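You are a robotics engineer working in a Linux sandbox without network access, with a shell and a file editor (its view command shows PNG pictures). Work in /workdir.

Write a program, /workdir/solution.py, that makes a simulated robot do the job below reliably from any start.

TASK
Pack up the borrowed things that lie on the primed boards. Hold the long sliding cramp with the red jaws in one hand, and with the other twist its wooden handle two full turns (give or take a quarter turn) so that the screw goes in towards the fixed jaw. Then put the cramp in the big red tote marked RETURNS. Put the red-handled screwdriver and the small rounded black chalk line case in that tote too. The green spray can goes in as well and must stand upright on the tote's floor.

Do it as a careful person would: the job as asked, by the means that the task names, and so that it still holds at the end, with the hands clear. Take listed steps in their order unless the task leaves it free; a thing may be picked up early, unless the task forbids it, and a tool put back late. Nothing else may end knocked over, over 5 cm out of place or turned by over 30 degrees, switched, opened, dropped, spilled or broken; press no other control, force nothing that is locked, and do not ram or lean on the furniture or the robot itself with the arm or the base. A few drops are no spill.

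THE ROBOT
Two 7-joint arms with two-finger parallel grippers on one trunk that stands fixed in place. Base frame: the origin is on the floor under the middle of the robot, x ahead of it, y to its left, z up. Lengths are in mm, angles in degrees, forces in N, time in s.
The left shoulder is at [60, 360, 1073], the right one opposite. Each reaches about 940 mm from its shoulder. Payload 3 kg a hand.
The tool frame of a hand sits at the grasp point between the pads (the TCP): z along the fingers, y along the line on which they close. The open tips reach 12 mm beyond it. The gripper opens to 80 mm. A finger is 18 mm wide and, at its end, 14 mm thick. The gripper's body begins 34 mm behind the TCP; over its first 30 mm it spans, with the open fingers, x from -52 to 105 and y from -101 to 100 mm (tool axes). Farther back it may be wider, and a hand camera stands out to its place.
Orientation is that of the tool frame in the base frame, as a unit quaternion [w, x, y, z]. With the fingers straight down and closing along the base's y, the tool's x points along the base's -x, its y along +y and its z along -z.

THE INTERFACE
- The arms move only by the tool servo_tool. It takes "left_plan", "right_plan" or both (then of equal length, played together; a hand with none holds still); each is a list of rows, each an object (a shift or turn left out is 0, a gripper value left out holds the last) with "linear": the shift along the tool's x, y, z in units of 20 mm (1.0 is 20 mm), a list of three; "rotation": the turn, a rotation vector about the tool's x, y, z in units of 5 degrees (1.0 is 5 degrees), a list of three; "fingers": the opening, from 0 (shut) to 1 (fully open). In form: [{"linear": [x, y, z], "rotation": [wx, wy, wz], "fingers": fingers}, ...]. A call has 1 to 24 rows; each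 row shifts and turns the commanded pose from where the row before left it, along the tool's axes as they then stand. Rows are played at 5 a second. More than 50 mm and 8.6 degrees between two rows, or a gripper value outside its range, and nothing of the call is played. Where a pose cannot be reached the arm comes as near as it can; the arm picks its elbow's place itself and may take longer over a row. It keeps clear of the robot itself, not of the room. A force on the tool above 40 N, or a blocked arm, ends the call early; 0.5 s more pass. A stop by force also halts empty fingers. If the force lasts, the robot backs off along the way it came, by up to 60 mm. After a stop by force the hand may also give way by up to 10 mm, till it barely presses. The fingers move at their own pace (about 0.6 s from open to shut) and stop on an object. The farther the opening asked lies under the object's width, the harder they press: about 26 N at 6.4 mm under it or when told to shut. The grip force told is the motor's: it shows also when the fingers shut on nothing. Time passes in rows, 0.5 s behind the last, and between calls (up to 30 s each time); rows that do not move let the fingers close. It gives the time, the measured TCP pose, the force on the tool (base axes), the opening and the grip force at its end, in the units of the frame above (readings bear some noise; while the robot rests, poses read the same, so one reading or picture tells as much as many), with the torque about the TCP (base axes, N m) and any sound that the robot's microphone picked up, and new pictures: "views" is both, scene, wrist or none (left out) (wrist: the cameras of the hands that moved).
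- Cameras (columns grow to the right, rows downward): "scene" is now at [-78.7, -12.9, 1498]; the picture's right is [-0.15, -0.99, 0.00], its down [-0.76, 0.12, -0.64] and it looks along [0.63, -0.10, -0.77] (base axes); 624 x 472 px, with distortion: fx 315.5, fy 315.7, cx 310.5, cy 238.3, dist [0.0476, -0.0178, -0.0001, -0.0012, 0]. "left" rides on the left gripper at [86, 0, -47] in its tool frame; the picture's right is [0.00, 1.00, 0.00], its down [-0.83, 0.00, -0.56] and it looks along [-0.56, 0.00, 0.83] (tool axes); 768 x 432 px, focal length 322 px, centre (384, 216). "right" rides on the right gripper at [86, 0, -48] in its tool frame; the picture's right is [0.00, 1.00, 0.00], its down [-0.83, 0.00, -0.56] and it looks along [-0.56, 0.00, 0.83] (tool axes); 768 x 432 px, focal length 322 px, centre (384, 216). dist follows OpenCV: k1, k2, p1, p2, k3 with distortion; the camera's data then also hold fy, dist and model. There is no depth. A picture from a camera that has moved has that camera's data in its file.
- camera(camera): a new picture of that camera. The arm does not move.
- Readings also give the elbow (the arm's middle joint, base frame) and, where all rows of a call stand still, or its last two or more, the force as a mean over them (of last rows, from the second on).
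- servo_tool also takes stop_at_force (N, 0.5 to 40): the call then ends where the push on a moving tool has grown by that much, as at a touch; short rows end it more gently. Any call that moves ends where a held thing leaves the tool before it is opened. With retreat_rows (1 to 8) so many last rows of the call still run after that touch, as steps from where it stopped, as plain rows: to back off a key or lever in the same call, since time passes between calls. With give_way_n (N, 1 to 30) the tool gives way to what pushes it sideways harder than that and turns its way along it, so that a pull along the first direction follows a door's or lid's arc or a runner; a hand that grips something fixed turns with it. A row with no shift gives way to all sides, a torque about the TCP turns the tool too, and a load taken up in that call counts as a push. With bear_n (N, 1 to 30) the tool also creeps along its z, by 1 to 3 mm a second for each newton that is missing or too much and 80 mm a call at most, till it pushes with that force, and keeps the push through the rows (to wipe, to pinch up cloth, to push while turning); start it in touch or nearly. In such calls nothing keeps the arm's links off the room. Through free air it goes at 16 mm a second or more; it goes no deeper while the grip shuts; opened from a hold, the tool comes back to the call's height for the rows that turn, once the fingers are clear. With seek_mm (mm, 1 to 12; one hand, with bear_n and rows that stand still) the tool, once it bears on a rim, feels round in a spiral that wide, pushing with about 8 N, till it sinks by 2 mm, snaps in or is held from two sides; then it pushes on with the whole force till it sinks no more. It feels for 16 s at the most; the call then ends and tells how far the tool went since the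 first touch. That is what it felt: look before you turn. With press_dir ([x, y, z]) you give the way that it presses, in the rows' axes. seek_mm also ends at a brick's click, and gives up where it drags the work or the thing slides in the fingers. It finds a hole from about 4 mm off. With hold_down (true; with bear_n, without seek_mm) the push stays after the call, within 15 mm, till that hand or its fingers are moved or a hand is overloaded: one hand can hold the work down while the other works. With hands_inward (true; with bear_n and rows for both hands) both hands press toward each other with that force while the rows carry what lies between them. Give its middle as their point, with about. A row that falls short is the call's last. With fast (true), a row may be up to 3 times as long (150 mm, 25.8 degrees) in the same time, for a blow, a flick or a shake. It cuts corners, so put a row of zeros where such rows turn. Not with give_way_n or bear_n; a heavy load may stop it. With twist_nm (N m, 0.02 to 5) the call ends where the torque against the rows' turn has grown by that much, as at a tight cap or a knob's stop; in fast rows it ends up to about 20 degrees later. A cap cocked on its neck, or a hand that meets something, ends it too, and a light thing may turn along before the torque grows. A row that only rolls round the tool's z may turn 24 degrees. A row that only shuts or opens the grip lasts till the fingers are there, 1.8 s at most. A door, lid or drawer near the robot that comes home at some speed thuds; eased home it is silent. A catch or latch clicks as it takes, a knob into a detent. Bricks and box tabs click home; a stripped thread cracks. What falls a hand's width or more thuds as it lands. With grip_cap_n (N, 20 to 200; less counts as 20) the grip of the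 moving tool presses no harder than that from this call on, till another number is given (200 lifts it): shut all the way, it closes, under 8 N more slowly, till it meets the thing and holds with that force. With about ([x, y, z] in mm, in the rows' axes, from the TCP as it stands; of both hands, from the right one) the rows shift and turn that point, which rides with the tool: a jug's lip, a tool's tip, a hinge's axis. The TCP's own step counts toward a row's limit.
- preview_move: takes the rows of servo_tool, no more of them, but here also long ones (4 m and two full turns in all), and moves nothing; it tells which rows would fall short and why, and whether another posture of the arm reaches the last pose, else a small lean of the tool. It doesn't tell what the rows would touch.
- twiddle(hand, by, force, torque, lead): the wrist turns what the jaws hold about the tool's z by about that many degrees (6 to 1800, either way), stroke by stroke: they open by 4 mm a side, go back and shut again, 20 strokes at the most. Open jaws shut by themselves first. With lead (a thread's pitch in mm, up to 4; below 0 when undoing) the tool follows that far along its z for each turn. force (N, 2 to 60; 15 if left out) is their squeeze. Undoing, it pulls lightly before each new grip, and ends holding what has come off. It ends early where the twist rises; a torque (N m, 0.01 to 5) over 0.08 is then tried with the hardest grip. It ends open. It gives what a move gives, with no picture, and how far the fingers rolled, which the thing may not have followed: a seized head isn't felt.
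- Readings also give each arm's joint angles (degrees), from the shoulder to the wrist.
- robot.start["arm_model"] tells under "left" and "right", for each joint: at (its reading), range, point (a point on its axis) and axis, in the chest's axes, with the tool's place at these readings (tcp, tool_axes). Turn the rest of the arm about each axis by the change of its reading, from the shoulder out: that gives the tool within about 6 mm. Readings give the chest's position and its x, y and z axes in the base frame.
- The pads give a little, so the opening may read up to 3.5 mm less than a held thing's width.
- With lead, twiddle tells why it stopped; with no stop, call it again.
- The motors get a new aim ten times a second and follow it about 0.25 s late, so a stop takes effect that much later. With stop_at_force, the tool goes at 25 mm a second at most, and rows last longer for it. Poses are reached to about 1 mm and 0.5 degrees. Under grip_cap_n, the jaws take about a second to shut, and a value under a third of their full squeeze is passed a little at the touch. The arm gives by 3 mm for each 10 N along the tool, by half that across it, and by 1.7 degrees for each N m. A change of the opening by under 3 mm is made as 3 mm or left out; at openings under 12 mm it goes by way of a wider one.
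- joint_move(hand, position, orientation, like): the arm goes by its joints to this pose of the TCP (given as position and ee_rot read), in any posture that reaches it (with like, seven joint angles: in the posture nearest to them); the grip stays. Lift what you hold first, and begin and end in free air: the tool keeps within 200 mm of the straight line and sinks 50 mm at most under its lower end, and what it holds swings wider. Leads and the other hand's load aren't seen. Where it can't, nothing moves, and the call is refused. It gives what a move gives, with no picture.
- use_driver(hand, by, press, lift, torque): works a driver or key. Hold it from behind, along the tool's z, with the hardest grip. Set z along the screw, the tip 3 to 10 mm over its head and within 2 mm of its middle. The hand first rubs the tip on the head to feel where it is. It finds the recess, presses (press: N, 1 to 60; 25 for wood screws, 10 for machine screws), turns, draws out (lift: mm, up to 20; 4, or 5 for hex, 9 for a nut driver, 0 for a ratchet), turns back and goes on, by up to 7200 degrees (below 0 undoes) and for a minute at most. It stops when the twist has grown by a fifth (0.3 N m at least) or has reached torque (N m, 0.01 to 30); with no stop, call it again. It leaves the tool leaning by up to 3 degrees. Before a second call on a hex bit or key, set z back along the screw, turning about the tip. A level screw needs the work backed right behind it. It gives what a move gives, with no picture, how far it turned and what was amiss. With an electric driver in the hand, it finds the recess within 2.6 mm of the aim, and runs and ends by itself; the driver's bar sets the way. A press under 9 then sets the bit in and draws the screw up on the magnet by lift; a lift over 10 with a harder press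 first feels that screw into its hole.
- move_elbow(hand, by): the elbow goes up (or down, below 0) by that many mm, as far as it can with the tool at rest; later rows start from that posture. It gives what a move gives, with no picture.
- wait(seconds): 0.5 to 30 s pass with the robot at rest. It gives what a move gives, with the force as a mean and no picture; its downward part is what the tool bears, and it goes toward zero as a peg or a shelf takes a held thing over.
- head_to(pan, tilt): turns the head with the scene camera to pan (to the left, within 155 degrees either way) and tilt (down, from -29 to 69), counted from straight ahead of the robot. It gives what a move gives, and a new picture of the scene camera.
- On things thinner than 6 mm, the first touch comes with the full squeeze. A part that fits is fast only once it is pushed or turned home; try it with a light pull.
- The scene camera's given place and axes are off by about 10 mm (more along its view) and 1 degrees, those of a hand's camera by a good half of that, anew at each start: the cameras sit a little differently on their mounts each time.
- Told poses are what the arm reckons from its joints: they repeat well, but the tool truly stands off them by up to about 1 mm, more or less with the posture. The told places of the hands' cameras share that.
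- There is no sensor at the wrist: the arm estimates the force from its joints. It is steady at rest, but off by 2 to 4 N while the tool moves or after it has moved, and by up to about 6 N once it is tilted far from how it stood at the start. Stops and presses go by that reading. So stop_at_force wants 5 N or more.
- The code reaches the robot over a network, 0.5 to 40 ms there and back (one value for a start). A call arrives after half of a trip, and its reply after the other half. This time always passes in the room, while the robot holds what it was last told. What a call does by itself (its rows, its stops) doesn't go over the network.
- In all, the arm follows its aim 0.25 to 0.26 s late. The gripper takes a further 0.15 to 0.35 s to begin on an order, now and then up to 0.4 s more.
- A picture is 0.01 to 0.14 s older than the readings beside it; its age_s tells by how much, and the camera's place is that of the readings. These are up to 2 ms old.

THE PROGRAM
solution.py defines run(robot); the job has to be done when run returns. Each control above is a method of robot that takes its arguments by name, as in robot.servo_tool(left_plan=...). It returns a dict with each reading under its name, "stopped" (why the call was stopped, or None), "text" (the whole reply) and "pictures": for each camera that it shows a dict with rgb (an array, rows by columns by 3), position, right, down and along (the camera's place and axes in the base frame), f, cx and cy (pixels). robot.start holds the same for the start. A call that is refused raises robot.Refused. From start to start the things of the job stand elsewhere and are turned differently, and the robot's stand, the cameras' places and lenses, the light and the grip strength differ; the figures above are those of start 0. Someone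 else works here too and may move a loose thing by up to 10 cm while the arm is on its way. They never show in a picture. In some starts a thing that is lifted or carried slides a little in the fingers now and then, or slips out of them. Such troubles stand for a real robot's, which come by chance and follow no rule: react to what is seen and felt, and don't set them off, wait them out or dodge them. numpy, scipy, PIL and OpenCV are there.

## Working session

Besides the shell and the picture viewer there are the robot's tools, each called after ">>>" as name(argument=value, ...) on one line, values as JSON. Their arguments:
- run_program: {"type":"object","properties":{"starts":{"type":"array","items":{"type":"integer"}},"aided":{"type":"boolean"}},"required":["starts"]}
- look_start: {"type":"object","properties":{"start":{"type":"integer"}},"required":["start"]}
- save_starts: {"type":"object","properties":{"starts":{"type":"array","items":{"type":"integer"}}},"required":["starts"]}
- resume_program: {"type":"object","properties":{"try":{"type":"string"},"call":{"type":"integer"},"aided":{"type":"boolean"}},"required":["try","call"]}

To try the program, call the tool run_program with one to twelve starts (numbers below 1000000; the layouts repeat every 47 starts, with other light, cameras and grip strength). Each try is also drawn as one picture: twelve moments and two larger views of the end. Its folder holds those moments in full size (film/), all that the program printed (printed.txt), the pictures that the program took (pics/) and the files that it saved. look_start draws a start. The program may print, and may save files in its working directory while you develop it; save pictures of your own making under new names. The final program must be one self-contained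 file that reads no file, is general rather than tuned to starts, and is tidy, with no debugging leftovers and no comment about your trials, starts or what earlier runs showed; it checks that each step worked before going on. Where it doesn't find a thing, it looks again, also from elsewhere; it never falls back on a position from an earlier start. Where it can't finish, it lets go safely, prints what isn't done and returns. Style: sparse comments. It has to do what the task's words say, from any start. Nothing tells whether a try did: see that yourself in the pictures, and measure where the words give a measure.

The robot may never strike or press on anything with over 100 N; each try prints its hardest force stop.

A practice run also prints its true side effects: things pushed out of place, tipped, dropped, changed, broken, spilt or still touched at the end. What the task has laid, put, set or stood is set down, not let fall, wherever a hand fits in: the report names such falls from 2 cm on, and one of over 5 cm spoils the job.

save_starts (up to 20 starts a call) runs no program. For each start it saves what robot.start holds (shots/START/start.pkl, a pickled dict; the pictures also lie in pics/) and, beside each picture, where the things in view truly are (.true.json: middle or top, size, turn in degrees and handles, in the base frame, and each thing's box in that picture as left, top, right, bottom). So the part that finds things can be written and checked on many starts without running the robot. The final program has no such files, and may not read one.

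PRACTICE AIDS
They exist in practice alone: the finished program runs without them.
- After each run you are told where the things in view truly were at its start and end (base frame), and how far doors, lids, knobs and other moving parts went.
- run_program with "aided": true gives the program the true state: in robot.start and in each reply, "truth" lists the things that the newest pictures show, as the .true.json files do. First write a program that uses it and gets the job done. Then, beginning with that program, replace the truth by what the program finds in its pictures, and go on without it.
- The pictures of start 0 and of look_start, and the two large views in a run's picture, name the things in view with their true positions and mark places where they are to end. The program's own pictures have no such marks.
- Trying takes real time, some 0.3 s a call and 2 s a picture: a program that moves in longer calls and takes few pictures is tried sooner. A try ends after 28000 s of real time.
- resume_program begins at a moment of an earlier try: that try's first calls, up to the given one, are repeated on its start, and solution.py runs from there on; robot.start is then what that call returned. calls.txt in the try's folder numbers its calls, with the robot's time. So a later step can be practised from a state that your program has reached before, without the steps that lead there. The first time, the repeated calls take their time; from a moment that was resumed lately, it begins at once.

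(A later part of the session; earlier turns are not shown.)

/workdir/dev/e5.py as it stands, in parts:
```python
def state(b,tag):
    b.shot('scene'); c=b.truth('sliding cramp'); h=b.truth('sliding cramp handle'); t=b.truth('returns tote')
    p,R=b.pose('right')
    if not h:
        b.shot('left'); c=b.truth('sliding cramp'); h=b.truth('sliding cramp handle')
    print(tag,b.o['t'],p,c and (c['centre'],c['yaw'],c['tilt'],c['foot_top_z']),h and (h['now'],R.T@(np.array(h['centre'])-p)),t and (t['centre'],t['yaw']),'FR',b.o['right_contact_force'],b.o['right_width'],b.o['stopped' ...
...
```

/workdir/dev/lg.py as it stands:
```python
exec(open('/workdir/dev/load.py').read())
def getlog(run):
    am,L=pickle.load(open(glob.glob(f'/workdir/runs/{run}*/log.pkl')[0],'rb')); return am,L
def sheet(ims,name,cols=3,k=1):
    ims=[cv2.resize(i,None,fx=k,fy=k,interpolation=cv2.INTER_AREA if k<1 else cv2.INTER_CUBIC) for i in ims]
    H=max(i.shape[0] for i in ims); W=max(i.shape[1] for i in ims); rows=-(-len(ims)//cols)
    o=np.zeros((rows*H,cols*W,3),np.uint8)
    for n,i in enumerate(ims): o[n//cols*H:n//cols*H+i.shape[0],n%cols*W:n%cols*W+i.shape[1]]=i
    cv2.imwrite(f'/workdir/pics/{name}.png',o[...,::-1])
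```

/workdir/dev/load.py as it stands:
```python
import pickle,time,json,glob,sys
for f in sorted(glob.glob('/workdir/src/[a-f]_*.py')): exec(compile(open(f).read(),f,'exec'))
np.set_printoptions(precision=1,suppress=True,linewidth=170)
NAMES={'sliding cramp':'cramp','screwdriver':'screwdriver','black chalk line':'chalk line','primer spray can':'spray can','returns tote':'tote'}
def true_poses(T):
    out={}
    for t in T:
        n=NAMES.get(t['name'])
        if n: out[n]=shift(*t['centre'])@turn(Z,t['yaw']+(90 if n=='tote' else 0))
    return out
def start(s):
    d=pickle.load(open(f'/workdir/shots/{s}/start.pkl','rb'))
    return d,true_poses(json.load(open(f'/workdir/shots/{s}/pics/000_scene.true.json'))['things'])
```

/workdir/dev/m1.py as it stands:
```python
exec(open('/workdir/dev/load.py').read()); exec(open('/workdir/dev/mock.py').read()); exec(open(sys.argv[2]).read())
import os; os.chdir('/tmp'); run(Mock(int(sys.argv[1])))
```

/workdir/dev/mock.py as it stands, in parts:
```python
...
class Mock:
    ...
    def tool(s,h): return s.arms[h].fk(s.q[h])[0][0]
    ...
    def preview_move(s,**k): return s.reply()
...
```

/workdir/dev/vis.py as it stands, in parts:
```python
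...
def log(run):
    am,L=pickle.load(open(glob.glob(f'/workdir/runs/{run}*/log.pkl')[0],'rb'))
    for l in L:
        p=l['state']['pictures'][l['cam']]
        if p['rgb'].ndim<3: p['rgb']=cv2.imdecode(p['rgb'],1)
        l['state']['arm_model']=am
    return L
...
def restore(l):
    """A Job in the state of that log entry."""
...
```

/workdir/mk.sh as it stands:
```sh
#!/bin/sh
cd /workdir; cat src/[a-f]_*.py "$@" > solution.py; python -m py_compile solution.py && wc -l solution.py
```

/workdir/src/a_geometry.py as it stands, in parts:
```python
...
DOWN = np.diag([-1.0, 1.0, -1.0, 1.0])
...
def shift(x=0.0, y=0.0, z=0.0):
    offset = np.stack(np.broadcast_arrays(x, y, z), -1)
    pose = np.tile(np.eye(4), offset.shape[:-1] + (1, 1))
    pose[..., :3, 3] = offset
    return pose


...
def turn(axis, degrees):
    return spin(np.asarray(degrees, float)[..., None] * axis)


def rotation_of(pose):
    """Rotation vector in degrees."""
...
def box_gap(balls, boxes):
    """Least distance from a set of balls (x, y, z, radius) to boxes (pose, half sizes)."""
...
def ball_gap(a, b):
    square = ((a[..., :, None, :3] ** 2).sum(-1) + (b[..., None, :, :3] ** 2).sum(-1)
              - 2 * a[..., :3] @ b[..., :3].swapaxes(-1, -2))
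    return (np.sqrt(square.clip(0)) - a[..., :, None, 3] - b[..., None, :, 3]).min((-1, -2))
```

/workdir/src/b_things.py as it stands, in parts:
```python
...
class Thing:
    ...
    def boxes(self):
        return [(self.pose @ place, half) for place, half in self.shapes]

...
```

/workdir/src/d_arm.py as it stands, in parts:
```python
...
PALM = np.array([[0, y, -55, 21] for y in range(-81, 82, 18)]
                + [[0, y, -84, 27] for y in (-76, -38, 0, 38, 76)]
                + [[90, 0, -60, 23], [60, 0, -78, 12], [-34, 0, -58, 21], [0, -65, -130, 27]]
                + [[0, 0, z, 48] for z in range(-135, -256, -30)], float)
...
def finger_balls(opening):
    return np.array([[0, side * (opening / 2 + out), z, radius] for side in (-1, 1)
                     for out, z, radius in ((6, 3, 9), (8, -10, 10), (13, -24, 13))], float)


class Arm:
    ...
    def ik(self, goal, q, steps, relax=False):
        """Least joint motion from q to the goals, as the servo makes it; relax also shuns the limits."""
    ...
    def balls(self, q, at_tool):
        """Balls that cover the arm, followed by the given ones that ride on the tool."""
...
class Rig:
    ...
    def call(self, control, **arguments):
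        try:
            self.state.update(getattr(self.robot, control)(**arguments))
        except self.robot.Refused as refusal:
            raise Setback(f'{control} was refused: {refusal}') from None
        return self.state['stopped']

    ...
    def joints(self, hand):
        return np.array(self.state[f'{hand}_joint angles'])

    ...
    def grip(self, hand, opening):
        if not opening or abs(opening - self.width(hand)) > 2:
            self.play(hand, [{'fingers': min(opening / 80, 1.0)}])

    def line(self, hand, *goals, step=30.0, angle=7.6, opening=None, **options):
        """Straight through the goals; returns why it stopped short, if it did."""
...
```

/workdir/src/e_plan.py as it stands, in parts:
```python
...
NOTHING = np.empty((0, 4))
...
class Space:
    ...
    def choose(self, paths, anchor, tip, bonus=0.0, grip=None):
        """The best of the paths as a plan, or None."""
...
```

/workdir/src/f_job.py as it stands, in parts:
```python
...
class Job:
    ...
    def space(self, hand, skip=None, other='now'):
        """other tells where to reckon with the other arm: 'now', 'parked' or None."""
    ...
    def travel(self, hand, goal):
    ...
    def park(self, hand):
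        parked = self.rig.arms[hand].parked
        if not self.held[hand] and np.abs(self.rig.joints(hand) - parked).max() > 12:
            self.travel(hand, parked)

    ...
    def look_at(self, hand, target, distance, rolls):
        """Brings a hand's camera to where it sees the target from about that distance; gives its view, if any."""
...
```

>>> run_program(starts=[47,48,63,49,50,54,55,56,61,65], aided=true)

```text
start 47: the program ran to its end; ended at 172 s after 139 calls; force stops 0; side effects: sliding cramp1 jaw is still touched; sliding cramp1 screw is still touched; sliding cramp1 was dropped, not set down; sliding cramp was let fall 26 cm into its place; picture: runs/019_start47/film.png
truly, at the start (base frame, mm): sliding cramp middle [401.0, 233.0, 823.0], turned 172.0 degrees; sliding cramp handle middle [275.0, 278.0, 823.0], turned to 0.0 degrees (shut 0.0, open 2880.0); returns tote middle [680.0, -210.0, 912.0], turned -90.0 degrees; screwdriver middle [665.0, 154.0, 825.0], turned 102.0 degrees; black chalk line middle [839.0, 47.0, 834.0], turned 171.0 degrees; primer spray can middle [786.0, 210.0, 902.0], turned -129.0 degrees; tote top [680.0, -210.0, 816.0], turned -90.0 degrees
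truly, at the end (base frame, mm): sliding cramp middle [197.0, 301.0, 804.0], turned -143.0 degrees; sliding cramp handle middle [110.0, 220.0, 757.0], turned to 0.4 degrees (shut 0.0, open 2880.0); returns tote middle [686.0, -233.0, 912.0], turned -89.0 degrees; screwdriver middle [670.0, 156.0, 824.0], turned 102.0 degrees; black chalk line middle [840.0, 47.0, 834.0], turned 171.0 degrees; primer spray can middle [786.0, 210.0, 902.0], turned -129.0 degrees; tote top [686.0, -233.0, 816.0], turned -89.0 degrees; primed board middle [873.0, 170.0, 797.0], turned -90.0 degrees; primed board middle [835.0, 110.0, 768.0], turned -90.0 degrees; pine bearer middle [640.0, 310.0, 727.0], turned -90.0 degrees; primed board middle [860.0, 525.0, 784.0], turned -90.0 degrees
truly, parts that move: sliding cramp handle turns from 0 (shut) to 2880 (open) degrees: 0 at the start, 0 to 0.4 on the way, 0.4 at the end; sliding cramp jaw slides from 0 (shut) to 205 (open) mm: 0 at the start, 0 to 4.8 on the way, 4.8 at the end; sliding cramp pad slides from 0 (shut) to 16 (open) mm: 0 at the start, 0 to 0 on the way, 0 at the end
19 l chalk g[5 -0 9] F36 touch2 z0 df[1 -2 1]
66 r cramp g[-0 -0 10] F35 sw0@6s[3 -0 15]t24 sw1@8s[48 -34 294]t116 STOP sw1 z290 ): the held thing left the too the cramp slipped out of the fingers
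   now ([196.0, 303.0, 804.0], 116)
97 l chalk g[3 0 10] F36 touch2 z0 df[2 -0 -1]
144 l spray g[-0 0 10] F36 touch2 z-0 df[-2 1 2]

start 48: the program ran to its end; ended at 142 s after 117 calls; force stops 1, the hardest at 40 N; side effects: sliding cramp1 was dropped, not set down; sliding cramp was let fall 24 cm into its place; picture: runs/019_start48/film.png
truly, at the start (base frame, mm): sliding cramp middle [400.0, 121.0, 821.0], turned -90.0 degrees; sliding cramp handle middle [372.0, -10.0, 826.0], turned to 0.0 degrees (shut 0.0, open 2880.0); returns tote middle [680.0, -260.0, 912.0], turned -90.0 degrees; screwdriver middle [645.0, 48.0, 824.0], turned -175.0 degrees; black chalk line middle [806.0, 158.0, 834.0], turned 17.0 degrees; primer spray can middle [886.0, 6.0, 902.0], turned -161.0 degrees; tote top [680.0, -260.0, 816.0], turned -90.0 degrees
truly, at the end (base frame, mm): sliding cramp middle [268.0, 267.0, 821.0], turned -101.0 degrees; sliding cramp handle middle [274.0, 146.0, 828.0], turned to 1.1 degrees (shut 0.0, open 2880.0); returns tote middle [680.0, -260.0, 912.0], turned -90.0 degrees; screwdriver middle [645.0, 48.0, 824.0], turned -175.0 degrees; black chalk line middle [805.0, 161.0, 834.0], turned 17.0 degrees; primer spray can middle [886.0, 6.0, 902.0], turned -161.0 degrees; sliding cramp pad middle [289.0, 229.0, 823.0], slid to 0.0 (shut 0.0, open 16.0); sliding cramp jaw middle [259.0, 220.0, 824.0], slid to 13.1 (shut 0.0, open 205.0); pine bearer middle [640.0, 260.0, 727.0], turned -90.0 degrees
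truly, parts that move: sliding cramp handle turns from 0 (shut) to 2880 (open) degrees: 0 at the start, 0 to 1.1 on the way, 1.1 at the end; sliding cramp jaw slides from 0 (shut) to 205 (open) mm: -0 at the start, -0 to 13.2 on the way, 13.1 at the end; sliding cramp pad slides from 0 (shut) to 16 (open) mm: 0 at the start, 0 to 0 on the way, 0 at the end
15 l chalk g[-0 -0 10] F38 touch2 z-0 df[1 -1 3]
62 r cramp g[-0 0 10] F38 sw1@9s[-25 12 10]t8 sw2@10s[17 -12 2]t12 sw3@13s[-52 -170 271]t172 STOP sw3 z292 adings are from after the stop the cramp slipped out of the fingers
   now ([268.0, 267.0, 821.0], 176)
96 l chalk g[0 -0 10] F38 touch2 z0 df[0 0 2]
 the fingers did not get hold of the cramp
   now ([268.0, 267.0, 821.0], 176)

start 63: the program ran to its end; ended at 199 s after 168 calls; force stops 0; side effects: sliding cramp1 was dropped, not set down; niche tape was dropped, not set down; sliding cramp was let fall 6 cm into its place; black chalk line was let fall 14 cm into its place; picture: runs/019_start63/film.png
truly, at the start (base frame, mm): sliding cramp middle [379.0, 196.0, 823.0], turned 40.0 degrees; sliding cramp handle middle [496.0, 259.0, 823.0], turned to 0.0 degrees (shut 0.0, open 2880.0); returns tote middle [680.0, -210.0, 912.0], turned -90.0 degrees; screwdriver middle [717.0, 285.0, 825.0], turned 161.0 degrees; black chalk line middle [712.0, 163.0, 834.0], turned -119.0 degrees; primer spray can middle [847.0, 154.0, 902.0], turned 156.0 degrees; tote top [680.0, -210.0, 816.0], turned -90.0 degrees
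truly, at the end (base frame, mm): sliding cramp middle [365.0, 208.0, 821.0], turned 35.0 degrees; sliding cramp handle middle [488.0, 260.0, 826.0], turned to 0.0 degrees (shut 0.0, open 2880.0); returns tote middle [680.0, -210.0, 912.0], turned -90.0 degrees; screwdriver middle [719.0, 290.0, 824.0], turned 161.0 degrees; black chalk line middle [658.0, 167.0, 834.0], turned -114.0 degrees; primer spray can middle [850.0, 154.0, 902.0], turned 164.0 degrees; tote top [680.0, -210.0, 816.0], turned -90.0 degrees; primed board middle [873.0, 170.0, 797.0], turned -90.0 degrees; primed board middle [835.0, 110.0, 768.0], turned -90.0 degrees; pine bearer middle [640.0, 310.0, 727.0], turned -90.0 degrees
truly, parts that move: sliding cramp handle turns from 0 (shut) to 2880 (open) degrees: 0 at the start, 0 to 0 on the way, 0 at the end; sliding cramp pad slides from 0 (shut) to 16 (open) mm: 0 at the start, 0 to 0 on the way, 0 at the end; sliding cramp jaw slides from 0 (shut) to 205 (open) mm: 0 at the start, 0 to 0.3 on the way, 0.3 at the end
16 r chalk g[3 -0 10] F25 sw0@6s[59 -6 212]t0 STOP sw0 z220 ): the held thing left the too the chalk line slipped out of the fingers
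   now ([657.0, 167.0, 834.0], 0)
34 r cramp g[-0 0 10] F25 low1@15s[1 0 5]t5 low2@18s[0 -0 -3]t0 touch2 z2 df[1 1 2]
74 l spray g[3 0 9] F25 touch2 z-0 df[1 1 2]
117 l chalk g[-3 -0 10] F25 touch2 z0 df[-1 -2 1]
165 r cramp g[-0 -0 10] F24 up120@4s[2 12 103]t2 STOP up120 z101 ): the held thing left the too the cramp slipped out of the fingers
   now ([365.0, 208.0, 821.0], 2)
193 l spray g[3 -0 9] F25 up120@4s[43 -6 111]t5 STOP up120 z121 ): the held thing left the too the spray can slipped out of the fingers
   now ([850.0, 154.0, 902.0], 0)

start 49: the program ran to its end; ended at 278 s after 208 calls; force stops 0; side effects: none; picture: runs/019_start49/film.png
truly, at the start (base frame, mm): sliding cramp middle [417.0, 103.0, 823.0], turned -175.0 degrees; sliding cramp handle middle [284.0, 120.0, 823.0], turned to 0.0 degrees (shut 0.0, open 2880.0); returns tote middle [680.0, -210.0, 912.0], turned -90.0 degrees; screwdriver middle [649.0, 271.0, 825.0], turned -168.0 degrees; black chalk line middle [814.0, 83.0, 834.0], turned 33.0 degrees; primer spray can middle [814.0, 298.0, 902.0], turned -175.0 degrees; tote top [680.0, -210.0, 816.0], turned -90.0 degrees
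truly, at the end (base frame, mm): sliding cramp middle [424.0, 104.0, 823.0], turned -175.0 degrees; sliding cramp handle middle [292.0, 120.0, 823.0], turned to 0.0 degrees (shut 0.0, open 2880.0); returns tote middle [680.0, -210.0, 912.0], turned -90.0 degrees; screwdriver middle [648.0, 276.0, 824.0], turned -168.0 degrees; black chalk line middle [869.0, 86.0, 834.0], turned 34.0 degrees; primer spray can middle [815.0, 297.0, 902.0], turned -175.0 degrees; tote top [680.0, -210.0, 816.0], turned -90.0 degrees; primed board middle [873.0, 170.0, 797.0], turned -90.0 degrees; primed board middle [835.0, 110.0, 768.0], turned -90.0 degrees; primed board middle [860.0, 525.0, 784.0], turned -90.0 degrees; pine bearer middle [640.0, 310.0, 727.0], turned -90.0 degrees; primed board middle [858.0, 567.0, 763.0], turned -90.0 degrees
truly, parts that move: sliding cramp handle turns from 0 (shut) to 2880 (open) degrees: 0 at the start, 0 to 0 on the way, 0 at the end; sliding cramp pad slides from 0 (shut) to 16 (open) mm: 0 at the start, 0 to 0 on the way, 0 at the end; sliding cramp jaw slides from 0 (shut) to 205 (open) mm: 0 at the start, 0 to 0 on the way, 0 at the end
15 l chalk g[3 -0 10] F32 touch2 z-0 df[-1 -0 2]
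64 r cramp g[0 0 10] F32 sw1@7s[-2 1 2]t0 sw3@11s[5 -1 0]t0 sw4@13s[-7 0 -0]t0 touch2 z2 df[-0 -2 2]
115 l spray g[-0 -0 10] F32 touch2 z-0 df[2 0 1]
 the fingers did not get hold of the chalk line
   now ([869.0, 86.0, 834.0], 0)
187 r cramp g[-0 -0 10] F32 sw5@17s[-2 2 1]t0 touch2 z2 df[1 -0 2]
250 l spray g[0 0 10] F32 touch2 z0 df[-1 1 0]

start 50: the program ran to its end; ended at 309 s after 229 calls; force stops 1, the hardest at 40 N; side effects: none; picture: runs/019_start50/film.png
truly, at the start (base frame, mm): sliding cramp middle [391.0, 73.0, 823.0], turned -172.0 degrees; sliding cramp handle middle [257.0, 82.0, 823.0], turned to 0.0 degrees (shut 0.0, open 2880.0); returns tote middle [680.0, -210.0, 912.0], turned -90.0 degrees; screwdriver middle [755.0, 202.0, 825.0], turned 5.0 degrees; black chalk line middle [559.0, 216.0, 834.0], turned -172.0 degrees; primer spray can middle [714.0, 293.0, 902.0], turned -90.0 degrees; tote top [680.0, -210.0, 816.0], turned -90.0 degrees
truly, at the end (base frame, mm): sliding cramp middle [391.0, 74.0, 823.0], turned -172.0 degrees; sliding cramp handle middle [258.0, 83.0, 823.0], turned to 0.0 degrees (shut 0.0, open 2880.0); returns tote middle [680.0, -210.0, 912.0], turned -90.0 degrees; screwdriver middle [755.0, 207.0, 824.0], turned 5.0 degrees; black chalk line middle [559.0, 217.0, 834.0], turned -172.0 degrees; primer spray can middle [713.0, 293.0, 902.0], turned -94.0 degrees; tote top [680.0, -210.0, 816.0], turned -90.0 degrees; primed board middle [873.0, 170.0, 797.0], turned -90.0 degrees; pine bearer middle [640.0, 310.0, 727.0], turned -90.0 degrees; primed board middle [835.0, 110.0, 768.0], turned -90.0 degrees; primed board middle [860.0, 525.0, 784.0], turned -90.0 degrees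; primed board middle [858.0, 567.0, 763.0], turned -90.0 degrees
truly, parts that move: sliding cramp handle turns from 0 (shut) to 2880 (open) degrees: 0 at the start, 0 to 0 on the way, 0 at the end; sliding cramp pad slides from 0 (shut) to 16 (open) mm: 0 at the start, 0 to 0 on the way, 0 at the end; sliding cramp jaw slides from 0 (shut) to 205 (open) mm: 0 at the start, 0 to 0 on the way, 0 at the end
16 r chalk g[0 -0 10] F24 touch2 z0 df[3 -1 0]
63 r cramp g[0 0 10] F24 STOP shut z0 adings are from after the stop up15@2s[1 0 15]t0 up35@3s[-1 -0 19]t0 up120@5s[-1 1 85]t0 sw0@7s[-117 -16 171]t0 sw1@8s[-129 -199 0]t0 sw2@10s[128 197 -0]t0 sw3@12s[-125 -197 2]t0 sw4@14s[126 197 -1]t0 sw5@17s[117 17 -171]t0 low1@21s[-0 1 -103]t0 low2@25s[0 -1 -16]t0 touch2 z0 df[0 -1 -0]
123 l spray g[-0 -0 10] F24 touch2 z1 df[-1 0 -0]
171 r chalk g[-0 -0 10] F24 touch2 z1 df[2 2 0]
226 r cramp g[0 -0 10] F24 sw3@11s[-1 0 5]t4 touch2 z2 df[2 -0 0]
283 l spray g[0 0 10] F24 touch2 z0 df[2 1 1]

start 54: the program ran to its end; ended at 276 s after 227 calls; force stops 0; side effects: none; picture: runs/019_start54/film.png
truly, at the start (base frame, mm): sliding cramp middle [400.0, 171.0, 821.0], turned -90.0 degrees; sliding cramp handle middle [372.0, 40.0, 826.0], turned to 0.0 degrees (shut 0.0, open 2880.0); returns tote middle [680.0, -210.0, 912.0], turned -90.0 degrees; screwdriver middle [539.0, 147.0, 824.0], turned 78.0 degrees; black chalk line middle [814.0, 251.0, 834.0], turned 98.0 degrees; primer spray can middle [925.0, 89.0, 902.0], turned -67.0 degrees; tote top [680.0, -210.0, 816.0], turned -90.0 degrees
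truly, at the end (base frame, mm): sliding cramp middle [400.0, 173.0, 821.0], turned -90.0 degrees; sliding cramp handle middle [371.0, 43.0, 826.0], turned to 0.0 degrees (shut 0.0, open 2880.0); returns tote middle [680.0, -210.0, 912.0], turned -90.0 degrees; screwdriver middle [539.0, 147.0, 824.0], turned 78.0 degrees; black chalk line middle [813.0, 253.0, 834.0], turned 98.0 degrees; primer spray can middle [926.0, 87.0, 902.0], turned -68.0 degrees; tote top [680.0, -210.0, 816.0], turned -90.0 degrees; primed board middle [873.0, 170.0, 797.0], turned -90.0 degrees; primed board middle [835.0, 110.0, 768.0], turned -90.0 degrees; primed board middle [860.0, -200.0, 797.0], turned -90.0 degrees; primed board middle [870.0, -205.0, 768.0], turned -90.0 degrees; pine bearer middle [1170.0, 180.0, 727.0], turned -90.0 degrees
truly, parts that move: sliding cramp handle turns from 0 (shut) to 2880 (open) degrees: 0 at the start, 0 to 0 on the way, 0 at the end; sliding cramp jaw slides from 0 (shut) to 205 (open) mm: -0 at the start, -0 to 0.1 on the way, 0 at the end; sliding cramp pad slides from 0 (shut) to 16 (open) mm: 0 at the start, 0 to 0 on the way, 0 at the end
17 l chalk g[-0 -0 10] F45 touch2 z0 df[1 -2 2]
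63 r cramp g[-0 0 10] F45 sw3@11s[-2 2 2]t2 low1@20s[1 -2 0]t1 touch2 z1 df[-0 1 1]
109 l spray g[-8 0 6] F45 touch2 z0 df[-1 1 3]
154 l chalk g[-0 0 10] F45 touch2 z0 df[1 -0 0]
202 r cramp g[-0 -0 10] F45 sw3@11s[-2 1 2]t1 touch2 z0 df[0 0 2]
248 l spray g[-8 -0 6] F45 touch2 z-0 df[-0 1 1]

start 55: the program ran to its end; ended at 274 s after 223 calls; force stops 0; side effects: none; picture: runs/019_start55/film.png
truly, at the start (base frame, mm): sliding cramp middle [400.0, 171.0, 821.0], turned -90.0 degrees; sliding cramp handle middle [372.0, 40.0, 826.0], turned to 0.0 degrees (shut 0.0, open 2880.0); returns tote middle [680.0, -210.0, 912.0], turned -90.0 degrees; screwdriver middle [721.0, 220.0, 824.0], turned -96.0 degrees; black chalk line middle [640.0, 244.0, 834.0], turned 52.0 degrees; primer spray can middle [752.0, 42.0, 902.0], turned 155.0 degrees; tote top [680.0, -210.0, 816.0], turned -90.0 degrees
truly, at the end (base frame, mm): sliding cramp middle [402.0, 172.0, 821.0], turned -90.0 degrees; sliding cramp handle middle [374.0, 42.0, 826.0], turned to 0.0 degrees (shut 0.0, open 2880.0); returns tote middle [680.0, -210.0, 912.0], turned -90.0 degrees; screwdriver middle [721.0, 220.0, 824.0], turned -96.0 degrees; black chalk line middle [643.0, 243.0, 834.0], turned 53.0 degrees; primer spray can middle [752.0, 42.0, 902.0], turned 154.0 degrees; tote top [680.0, -210.0, 816.0], turned -90.0 degrees; primed board middle [835.0, 110.0, 768.0], turned -90.0 degrees; primed board middle [873.0, 170.0, 797.0], turned -90.0 degrees; primed board middle [860.0, -200.0, 797.0], turned -90.0 degrees; primed board middle [870.0, -205.0, 768.0], turned -90.0 degrees; sliding cramp jaw middle [402.0, 111.0, 823.0], slid to -0.0 (shut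 0.0, open 205.0)
truly, parts that move: sliding cramp handle turns from 0 (shut) to 2880 (open) degrees: 0 at the start, 0 to 0 on the way, 0 at the end; sliding cramp jaw slides from 0 (shut) to 205 (open) mm: -0 at the start, -0 to -0 on the way, -0 at the end; sliding cramp pad slides from 0 (shut) to 16 (open) mm: 0 at the start, 0 to 0 on the way, 0 at the end
20 r chalk g[3 0 10] F29 touch2 z0 df[0 2 2]
56 r cramp g[-0 -0 10] F29 sw1@7s[-2 2 2]t0 sw2@8s[2 -2 1]t1 sw3@10s[-2 1 2]t3 low2@20s[2 -1 -3]t2 touch2 z1 df[2 1 2]
105 l spray g[0 -0 10] F29 touch2 z0 df[0 1 1]
158 r chalk g[3 -0 10] F29 touch2 z0 df[1 0 0]
194 r cramp g[-0 -0 10] F29 sw1@7s[-3 2 2]t1 sw2@8s[2 -3 0]t1 touch2 z1 df[-0 0 1]
247 l spray g[-0 0 10] F29 touch2 z0 df[0 1 2]

start 56: the program ran to its end; ended at 226 s after 175 calls; force stops 0; side effects: none; picture: runs/019_start56/film.png
truly, at the start (base frame, mm): sliding cramp middle [400.0, 171.0, 821.0], turned -90.0 degrees; sliding cramp handle middle [372.0, 41.0, 826.0], turned to 0.0 degrees (shut 0.0, open 2880.0); returns tote middle [680.0, -210.0, 912.0], turned -90.0 degrees; screwdriver middle [659.0, 239.0, 824.0], turned 67.0 degrees; black chalk line middle [833.0, 66.0, 834.0], turned -154.0 degrees; primer spray can middle [758.0, 207.0, 902.0], turned 79.0 degrees; tote top [680.0, -210.0, 816.0], turned -90.0 degrees; sliding cramp jaw middle [400.0, 111.0, 823.0], slid to -0.0 (shut 0.0, open 205.0); sliding cramp pad middle [372.0, 124.0, 823.0], slid to 0.0 (shut 0.0, open 16.0)
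truly, at the end (base frame, mm): sliding cramp middle [399.0, 172.0, 821.0], turned -90.0 degrees; sliding cramp handle middle [371.0, 41.0, 826.0], turned to 0.0 degrees (shut 0.0, open 2880.0); returns tote middle [683.0, -213.0, 912.0], turned -90.0 degrees; screwdriver middle [659.0, 239.0, 824.0], turned 67.0 degrees; black chalk line middle [833.0, 66.0, 834.0], turned -154.0 degrees; primer spray can middle [759.0, 208.0, 902.0], turned 79.0 degrees; tote top [683.0, -213.0, 816.0], turned -90.0 degrees; primed board middle [873.0, 170.0, 797.0], turned -90.0 degrees; primed board middle [835.0, 110.0, 768.0], turned -90.0 degrees; pine bearer middle [640.0, 310.0, 727.0], turned -90.0 degrees; primed board middle [860.0, 525.0, 784.0], turned -90.0 degrees; sliding cramp jaw middle [399.0, 111.0, 823.0], slid to -0.0 (shut 0.0, open 205.0)
truly, parts that move: sliding cramp handle turns from 0 (shut) to 2880 (open) degrees: 0 at the start, 0 to 0 on the way, 0 at the end; sliding cramp jaw slides from 0 (shut) to 205 (open) mm: -0 at the start, -0 to -0 on the way, -0 at the end; sliding cramp pad slides from 0 (shut) to 16 (open) mm: 0 at the start, 0 to 0 on the way, 0 at the end
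 the fingers did not get hold of the chalk line
   now ([833.0, 66.0, 834.0], 0)
41 r cramp g[-0 0 10] F23 sw1@7s[-2 3 2]t2 sw2@8s[2 -3 1]t2 sw3@11s[-2 2 1]t3 low2@21s[1 -1 -3]t2 touch2 z2 df[1 -0 0]
87 l spray g[0 -0 10] F23 touch2 z0 df[1 -1 -2]
 the fingers did not get hold of the chalk line
   now ([833.0, 66.0, 834.0], 0)
150 r cramp g[-0 0 10] F23 sw1@8s[-2 3 3]t2 sw2@8s[2 -3 1]t2 low2@21s[0 -0 -3]t2 touch2 z2 df[-0 0 1]
200 l spray g[0 -0 10] F23 touch2 z0 df[-3 -0 2]

start 61: the program ran to its end; ended at 207 s after 171 calls; force stops 0; side effects: sliding cramp1 screw is still touched; sliding cramp1 was dropped, not set down; sliding cramp was let fall 30 cm into its place; picture: runs/019_start61/film.png
truly, at the start (base frame, mm): sliding cramp middle [400.0, 121.0, 821.0], turned -90.0 degrees; sliding cramp handle middle [372.0, -10.0, 826.0], turned to 0.0 degrees (shut 0.0, open 2880.0); returns tote middle [680.0, -260.0, 912.0], turned -90.0 degrees; screwdriver middle [612.0, 201.0, 824.0], turned -43.0 degrees; black chalk line middle [546.0, 49.0, 834.0], turned 82.0 degrees; primer spray can middle [849.0, 109.0, 902.0], turned 46.0 degrees; tote top [680.0, -260.0, 816.0], turned -90.0 degrees
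truly, at the end (base frame, mm): sliding cramp middle [177.0, 277.0, 784.0], turned -140.0 degrees; sliding cramp handle middle [62.0, 217.0, 757.0], turned to -0.0 degrees (shut 0.0, open 2880.0); returns tote middle [680.0, -260.0, 912.0], turned -90.0 degrees; screwdriver middle [612.0, 201.0, 824.0], turned -43.0 degrees; black chalk line middle [545.0, 48.0, 834.0], turned 81.0 degrees; primer spray can middle [850.0, 109.0, 902.0], turned 46.0 degrees; tote top [680.0, -260.0, 816.0], turned -90.0 degrees; primed board middle [873.0, 120.0, 797.0], turned -90.0 degrees; primed board middle [835.0, 60.0, 768.0], turned -90.0 degrees; pine bearer middle [640.0, 260.0, 727.0], turned -90.0 degrees
truly, parts that move: sliding cramp handle turns from 0 (shut) to 2880 (open) degrees: 0 at the start, 0 to 0 on the way, -0 at the end; sliding cramp jaw slides from 0 (shut) to 205 (open) mm: -0 at the start, -0 to 1.2 on the way, 1.2 at the end; sliding cramp pad slides from 0 (shut) to 16 (open) mm: 0 at the start, 0 to 0 on the way, 0 at the end
15 r chalk g[-3 -0 10] F28 touch2 z0 df[0 -0 2]
51 r cramp g[0 0 10] F29 sw1@8s[-84 -89 319]t29 STOP sw1 z290 ): the held thing left the too the cramp slipped out of the fingers
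   now ([184.0, 273.0, 792.0], 29)
81 l spray g[3 -0 9] F29 touch2 z0 df[1 1 0]
131 r chalk g[-3 0 10] F29 touch2 z0 df[1 1 -1]
180 l spray g[3 0 9] F29 touch2 z0 df[-0 -0 1]

start 65: the program ran to its end; ended at 168 s after 139 calls; force stops 0; side effects: sliding cramp1 screw is still touched; sliding cramp1 was dropped, not set down; sliding cramp was let fall 29 cm into its place; picture: runs/019_start65/film.png
truly, at the start (base frame, mm): sliding cramp middle [400.0, 121.0, 821.0], turned -90.0 degrees; sliding cramp handle middle [372.0, -9.0, 826.0], turned to 0.0 degrees (shut 0.0, open 2880.0); returns tote middle [680.0, -260.0, 912.0], turned -90.0 degrees; screwdriver middle [619.0, 179.0, 824.0], turned -86.0 degrees; black chalk line middle [677.0, -2.0, 834.0], turned 63.0 degrees; primer spray can middle [823.0, 141.0, 902.0], turned -88.0 degrees; tote top [680.0, -260.0, 816.0], turned -90.0 degrees
truly, at the end (base frame, mm): sliding cramp middle [211.0, 265.0, 798.0], turned -131.0 degrees; sliding cramp handle middle [112.0, 184.0, 757.0], turned to 0.1 degrees (shut 0.0, open 2880.0); returns tote middle [680.0, -260.0, 912.0], turned -90.0 degrees; screwdriver middle [619.0, 179.0, 824.0], turned -86.0 degrees; black chalk line middle [678.0, -2.0, 834.0], turned 63.0 degrees; primer spray can middle [823.0, 140.0, 902.0], turned -88.0 degrees; tote top [680.0, -260.0, 816.0], turned -90.0 degrees; primed board middle [873.0, 120.0, 797.0], turned -90.0 degrees; primed board middle [835.0, 60.0, 768.0], turned -90.0 degrees; pine bearer middle [640.0, 260.0, 727.0], turned -90.0 degrees; primed board middle [860.0, 475.0, 784.0], turned -90.0 degrees
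truly, parts that move: sliding cramp handle turns from 0 (shut) to 2880 (open) degrees: 0 at the start, 0 to 0.1 on the way, 0.1 at the end; sliding cramp jaw slides from 0 (shut) to 205 (open) mm: -0 at the start, -0 to -0 on the way, 0 at the end; sliding cramp pad slides from 0 (shut) to 16 (open) mm: 0 at the start, 0 to 0 on the way, 0 at the end
16 l chalk g[0 -0 10] F35 touch2 z-0 df[0 -1 -2]
62 r cramp g[-0 0 10] F35 sw1@9s[-25 11 10]t9 sw2@10s[16 -11 1]t7 sw3@12s[-64 -111 302]t43 STOP sw3 z291 ): the held thing left the too the cramp slipped out of the fingers
   now ([213.0, 264.0, 798.0], 41)
95 l chalk g[0 0 10] F35 touch2 z-0 df[-1 0 -0]
140 l spray g[-3 0 9] F35 touch2 z0 df[-0 -1 2]
```

```bash
cd /workdir; cut -c1-130 runs/019_start63/full.txt | awk 'NR<=6 || NR>=40' | head -30; echo; grep -h cramp runs/019_start55/full.txt | head -12 | cut -c1-100; grep -h cramp runs/019_start50/full.txt | head -2 | cut -c1-330;  grep -h cramp runs/019_start61/full.txt | cut -c1-100
```

```text
16.3 chalk line shut [0.6 -0.5 -0.3] 0 40.0 [1.4 1.2 0.1] 0 None
17.6 chalk line up15 [0.2 -0.0 -0.8] 0 40.0 [0.6 0.2 -2.7] 14 None
18.8 chalk line up35 [0.5 -0.3 -1.2] 0 40.0 [0.6 0.8 -2.2] 35 None
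20.4 chalk line up120 [0.5 -0.2 -0.8] 0 40.0 [1.6 0.3 -2.3] 120 None
21.8 chalk line sw0 [59.5 -6.7 211.8] 0 4.9 [2.1 -0.8 0.1] 220 stopped (right hand): the held thing left the tool; the commanded p
33.7 cramp shut [-35.4 -29.7 1.7] 0 17.8 [-0.4 -0.7 4.5] 0 None
139.4 chalk line low1 [-0.3 -0.1 -0.9] 0 40.0 [0.6 0.9 -1.3] 16 None
143.1 chalk line low2 [-0.6 0.4 0.3] 0 40.0 [0.1 -0.5 -1.9] 0 stopped in row 15 (left hand): the force on the tool changed by as m
165.4 cramp shut [-36.2 -29.8 1.2] 0 17.8 [0.6 0.8 1.8] 0 None
166.8 cramp up15 [-36.1 -30.8 1.6] 1 17.8 [-0.4 -0.3 -5.5] 14 None
168.0 cramp up35 [-35.7 -30.0 1.9] 0 17.8 [1.1 -0.1 -6.1] 36 None
169.2 cramp up120 [-33.8 -17.7 104.5] 2 0.0 [0.8 1.0 0.0] 101 stopped in row 4 (right hand): the held thing left the tool; the com
193.1 spray can shut [24.3 -0.1 63.7] 0 53.8 [-0.1 0.3 -0.7] 0 None
194.4 spray can up15 [24.9 0.2 64.2] 0 53.8 [-0.6 -0.5 -6.5] 15 None
195.6 spray can up35 [24.4 -0.5 63.4] 0 53.8 [-2.0 1.2 -5.9] 36 None
197.4 spray can up120 [66.3 -5.9 174.7] 5 43.7 [-1.1 -0.5 -1.8] 121 stopped in row 5 (left hand): the held thing left the tool; th

56.4 cramp shut [36.0 29.8 3.7] 2 17.9 [0.4 -0.2 1.0] 0 None
57.5 cramp up15 [36.4 29.7 3.2] 2 17.9 [0.9 -1.3 -5.1] 15 None
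58.6 cramp up35 [36.1 29.6 4.1] 2 17.9 [-0.2 1.2 -6.5] 35 None
60.1 cramp up120 [35.9 30.0 3.9] 2 17.9 [1.3 -0.2 -6.3] 120 None
61.4 cramp sw0 [36.2 30.6 3.7] 2 17.9 [1.9 -0.1 -6.6] 290 None
63.5 cramp sw1 [34.0 32.1 5.3] 0 18.7 [6.2 0.8 -4.8] 290 None
64.5 cramp sw2 [35.7 30.2 5.9] 1 17.9 [1.2 1.2 -4.9] 290 None
66.6 cramp sw3 [34.0 31.0 7.7] 3 18.3 [4.3 1.1 -5.2] 290 None
67.5 cramp sw4 [35.4 29.9 7.8] 4 17.9 [-1.0 -0.6 -4.3] 290 None
68.8 cramp sw5 [35.6 29.9 8.5] 4 17.9 [-0.1 -0.2 -5.3] 121 None
73.5 cramp low1 [35.5 29.6 8.6] 3 17.9 [0.4 -0.1 -5.4] 16 None
76.7 cramp low2 [35.8 29.6 5.0] 2 17.9 [1.7 0.6 -3.1] 1 stopped in row 13 (right hand): the force on
62.6 cramp shut [38.0 30.2 1.0] 0 18.0 [-2.3 1.4 2.5] 0 stopped in row 1 (right hand): the force on the tool passed its limit at 40 N (the readings are from after the stop); the commanded pose is now the measured one
64.3 cramp up15 [39.0 30.3 16.1] 0 19.8 [0.1 1.1 0.3] 15 None
50.9 cramp shut [35.8 30.3 3.3] 2 18.0 [0.4 0.0 1.5] 0 None
52.2 cramp up15 [35.4 30.3 3.4] 2 18.0 [-0.1 -1.0 -6.0] 15 None
53.4 cramp up35 [35.5 30.5 3.6] 2 18.0 [-0.5 0.3 -4.8] 34 None
55.0 cramp up120 [35.7 30.2 3.3] 2 18.0 [0.3 -1.8 -6.4] 120 None
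56.5 cramp sw0 [35.6 30.1 3.4] 2 18.0 [-0.2 0.0 -3.7] 290 None
59.3 cramp sw1 [-47.8 -59.0 322.5] 29 0.0 [-0.4 -1.4 0.7] 290 stopped in row 12 (right hand): the he
```

```bash
cd /workdir; export OMP_NUM_THREADS=1 OPENBLAS_NUM_THREADS=1; sed -n '/ 3[6-9][0-9]\.[0-9] s/p' runs/017_start70/calls.txt | tr '\n' ';'; echo
cat > dev/h2.py <<'E'
exec(open('/workdir/dev/vis.py').read())
def along(run,i,h,moves):
    L=log(run); j,N=restore(L[i]); arm=j.rig.arms[h]; q=j.rig.joints(h); T=j.rig.tool(h); print(run,'q',q,'elbow',L[i]['state'][h+'_elbow'])
    for M in moves:
        q=arm.ik(M(T)[None],q[None],8)[0][0]; B=arm.balls(q,PALM); g=np.array([box_gap(b[None],j.tote.boxes()) for b in B])
        o=np.argsort(g)[:3]; print(M(T)[:3,3].round(),q.round(),[(int(k),round(g[k]),B[k].round().tolist()) for k in o[:2]])
    return L
L=along('017_start70',45,'left',[lambda T,z=z:shift(z=-z)@T for z in range(0,240,38)])
L=along('017_start47',82,'left',[lambda T,z=z:T@shift(z=z) for z in (0,30,50,65,80,90)])
E
python dev/h2.py; ls runs/017_start70/film
```

```text
171 360.6 s joint_move;172 361.9 s joint_move;173 363.3 s joint_move;174 363.3 s camera;175 363.4 s camera;176 367.7 s servo_tool;177 370.0 s servo_tool;178 371.8 s servo_tool;179 373.3 s servo_tool;180 374.8 s servo_tool;181 378.8 s joint_move;182 379.8 s joint_move;183 380.8 s joint_move;184 380.8 s camera;185 380.9 s camera;186 387.0 s servo_tool;187 390.2 s servo_tool;188 390.9 s servo_tool;189 392.6 s servo_tool;190 396.1 s joint_move;191 397.8 s joint_move;192 399.6 s joint_move;
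017_start70 q [ 39.3  57.4  18.7  34.  -45.5  92.1 -85.9] elbow [281.9, 143.9, 1178.0]
[ 679. -127. 1075.] [ 39.  57.  19.  34. -45.  92. -86.] [(14, 93, [603.0, -89.0, 1123.0, 21.0]), (15, 97, [615.0, -102.0, 1123.0, 21.0])]
[ 679. -127. 1037.] [ 37.  54.  20.  45. -46.  86. -81.] [(14, 57, [603.0, -89.0, 1085.0, 21.0]), (15, 63, [615.0, -102.0, 1085.0, 21.0])]
[ 679. -127.  999.] [ 35.  55.  20.  50. -46.  82. -79.] [(14, 25, [603.0, -89.0, 1047.0, 21.0]), (15, 34, [615.0, -102.0, 1047.0, 21.0])]
[ 679. -127.  961.] [ 35.  56.  19.  53. -47.  78. -76.] [(14, 10, [603.0, -89.0, 1009.0, 21.0]), (24, 22, [596.0, -103.0, 1034.0, 27.0])]
[ 679. -127.  923.] [ 35.  58.  19.  55. -48.  75. -74.] [(14, 10, [603.0, -89.0, 971.0, 21.0]), (29, 13, [713.0, -93.0, 1020.0, 23.0])]
[ 679. -127.  885.] [ 35.  61.  18.  55. -49.  73. -73.] [(14, 10, [603.0, -89.0, 933.0, 21.0]), (29, 12, [713.0, -93.0, 982.0, 23.0])]
[ 679. -127.  847.] [ 35.  64.  18.  54. -49.  70. -71.] [(14, 10, [603.0, -89.0, 895.0, 21.0]), (1, 11, [597.0, -109.0, 1060.0, 58.0])]
017_start47 q [  59.6   56.8  -46.3   84.4   51.7   28.7 -191.3] elbow [261.1, 135.1, 1197.8]
[796.  54. 912.] [  60.   57.  -46.   84.   52.   29. -191.] [(23, 8, [756.0, -22.0, 960.0, 21.0]), (28, 9, [742.0, -15.0, 985.0, 27.0])]
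[811.  51. 886.] [  56.   61.  -45.   79.   52.   29. -191.] [(23, 5, [771.0, -25.0, 934.0, 21.0]), (28, 6, [757.0, -18.0, 959.0, 27.0])]
[821.  50. 869.] [  54.   64.  -44.   75.   52.   29. -190.] [(23, 4, [781.0, -26.0, 917.0, 21.0]), (28, 5, [767.0, -19.0, 942.0, 27.0])]
[828.  49. 856.] [  53.   67.  -43.   72.   52.   29. -189.] [(23, 3, [788.0, -27.0, 904.0, 21.0]), (28, 4, [775.0, -20.0, 929.0, 27.0])]
[836.  48. 843.] [  51.   70.  -43.   68.   52.   29. -188.] [(23, 1, [796.0, -28.0, 891.0, 21.0]), (28, 3, [782.0, -21.0, 916.0, 27.0])]
[840.  47. 835.] [  50.   72.  -43.   66.   52.   30. -187.] [(23, 1, [801.0, -29.0, 882.0, 21.0]), (28, 2, [787.0, -22.0, 907.0, 27.0])]
00_0s.png
01_24s.png
02_71s.png
03_88s.png
04_116s.png
05_152s.png
06_191s.png
07_227s.png
08_264s.png
09_307s.png
10_348s.png
11_401s.png
```

```bash
cd /workdir; export OMP_NUM_THREADS=1 OPENBLAS_NUM_THREADS=1
cat > dev/x5.py <<'E'

def fmt(e,d=0): return '['+' '.join(f'{v:.{d}f}' for v in e)+']'
def run(robot):
    j=Job(robot); rig=j.rig; j.tote.pose=shift(677,-213,912); j.places=[1]; h='left'; arm=rig.arms[h]
    j.park('right'); rig.grip(h,40)
    j.travel(h,np.array([39.3,57.4,18.7,34.,-45.5,92.1,-85.9])); T=rig.tool(h)
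    for z in (100,150,180,200,220,236):
        r=rig.line(h,shift(z=-z)@T,step=5,stop_at_force=9); q=rig.joints(h); B=arm.balls(q,PALM); g=np.array([box_gap(b[None],j.tote.boxes()) for b in B])
        print(fmt(rig.tool(h)[:3,3]),fmt(q),rig.state['left_elbow'],fmt(g[:14]),round(g[14:].min()),r)
        if r: break
    rig.call('camera',camera='scene')
    for tg,d in (((520,-80,1030),450),):
        for r in((80,),(-80,),(0,)):
            try: j.look_at('right',tg,d,r)
            except Setback as s: print(s)
    rig.line(h,T); j.park('right'); j.park('left')
    # self-collision rule
    cr=j.cramp; rows=[]
    def row(a,b):
        m=inv(a)@b; return {'linear':(m[:3,3]/20).tolist(),'rotation':(rotation_of(m)/5).tolist()}
    L=shift(450,170,1080)@turn(Z,90)@DOWN; p=j.space('left').choose(L[None,None],0,NOTHING+0 if False else finger_balls(20)); j.travel('left',p.q[0]); rig.grip('left',18)
    R=shift(450,-130,1080)@turn(Z,-90)@DOWN; p=j.space('right').choose(R[None,None],0,finger_balls(20)); j.travel('right',p.q[0]); rig.grip('right',50)
    for d in (100,140,180):
        r=robot.preview_move(right_plan=[row(rig.tool('right'),shift(y=d)@R)]); print(d,r['text'][:600])
    for d in range(60,240,20):
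        r=rig.line('right',shift(y=d)@R,step=10); print(d,fmt(rig.tool('right')[:3,3]),fmt(rig.joints('right')),round(ball_gap(rig.arms['right'].balls(rig.joints('right'),PALM),arm.balls(rig.joints('left'),PALM))),r)
        if norm(rig.tool('right')[:3,3]-(shift(y=d)@R)[:3,3])>15: print(rig.state['text'][:500]); break
E
python dev/m1.py 23 dev/x5.py | tail -3 && ./mk.sh dev/x5.py
```

```text
180 [450 50 1080] [-55 -22 94 113 24 68 119] -24 None
200 [450 70 1080] [-59 -25 98 109 27 69 119] -30 None
220 [450 90 1080] [-62 -28 101 106 30 71 119] -33 None
1398 solution.py
```

>>> run_program(starts=[70], aided=true)

```text
start 70: the program ran to its end; ended at 57 s after 35 calls; force stops 0; side effects: none; picture: runs/020_start70/film.png
truly, at the start (base frame, mm): sliding cramp middle [571.0, 135.0, 823.0], turned -19.0 degrees; sliding cramp handle middle [685.0, 66.0, 823.0], turned to 0.0 degrees (shut 0.0, open 2880.0); returns tote middle [680.0, -210.0, 912.0], turned -90.0 degrees; screwdriver middle [607.0, 299.0, 825.0], turned -5.0 degrees; black chalk line middle [875.0, 127.0, 834.0], turned -124.0 degrees; primer spray can middle [839.0, 231.0, 902.0], turned -38.0 degrees; tote top [680.0, -210.0, 816.0], turned -90.0 degrees
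truly, at the end (base frame, mm): sliding cramp middle [571.0, 135.0, 823.0], turned -19.0 degrees; sliding cramp handle middle [685.0, 66.0, 823.0], turned to 0.0 degrees (shut 0.0, open 2880.0); returns tote middle [680.0, -210.0, 912.0], turned -90.0 degrees; screwdriver middle [607.0, 304.0, 824.0], turned -5.0 degrees; black chalk line middle [875.0, 127.0, 834.0], turned -124.0 degrees; primer spray can middle [839.0, 231.0, 902.0], turned -38.0 degrees; sliding cramp pad middle [606.0, 93.0, 823.0], slid to 0.0 (shut 0.0, open 16.0); sliding cramp jaw middle [628.0, 115.0, 823.0], slid to 0.0 (shut 0.0, open 205.0); pine bearer middle [640.0, 310.0, 727.0], turned -90.0 degrees
truly, parts that move: sliding cramp handle turns from 0 (shut) to 2880 (open) degrees: 0 at the start, 0 to 0 on the way, 0 at the end; sliding cramp jaw slides from 0 (shut) to 205 (open) mm: 0 at the start, 0 to 0 on the way, 0 at the end; sliding cramp pad slides from 0 (shut) to 16 (open) mm: 0 at the start, 0 to 0 on the way, 0 at the end
[679 -128 975] [36 56 18 52 -46 80 -77] [291.0, 159.9, 1188.0] [103 121 138 167 179 187 189 183 180 226 111 287 275 382] 15 None
[679 -127 926] [36 57 17 55 -46 75 -75] [297.1, 160.0, 1177.2] [61 76 92 124 139 150 156 153 154 205 71 277 268 376] 11 None
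[681 -131 916] [36 58 17 55 -47 73 -74] [297.1, 159.1, 1171.8] [53 67 82 114 130 142 148 146 147 199 64 273 265 373] 14 stopped in row 7 (left hand): the arm was blocked (forearm on something outside); the commanded pose is now the measured one
100 every row is in reach
140 right hand would fall short: row 1 (row 1: the arm would meet the other arm; short by 26.0 mm and 0.0 degrees; another posture of the arm reaches the last pose)
180 right hand would fall short: row 1 (row 1: the arm would meet the other arm; short by 66.0 mm and 0.0 degrees; no clear posture reaches the last pose from here; it does with the tool turned by [21.0, 21.0, 0.0] degrees about the base axes)
60 [450 -70 1080] [-4 -14 39 130 10 62 119] 14 None
80 [450 -50 1080] [-16 -14 52 127 13 63 119] -6 None
100 [452 -35 1080] [-25 -16 60 126 17 62 117] -10 None
120 [453 -28 1080] [-30 -17 65 125 20 62 115] -12 None
t: 56.6
left_position: [452.0, 179.7, 1080.8]
left_ee_rot: [0.023, 0.71, -0.704, 0.024]
left_contact_force: [1.2, 29.2, -1.0]
left_ft_torque: [-2.27, 0.05, -0.13]
left_width: 18.0
left_grip_force: 0.1
left_joint angles: [-6.3, -24.1, 27.5, 139.6, 16.5, 61.7, 101.9]
left_elbow: [2.0, 314.9, 1390.9]
right_position: [453.3, -28.1, 1080.0]
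right_ee_rot: [-0.017, 0.707, 0.707, 0.017]
right_contact_force: [-1.2, -31.8, -0.5]
right_ft_torque: [2.25, -0.2, 0.3]
right_width: 50.0
right_grip_force: 0.0
ri
```

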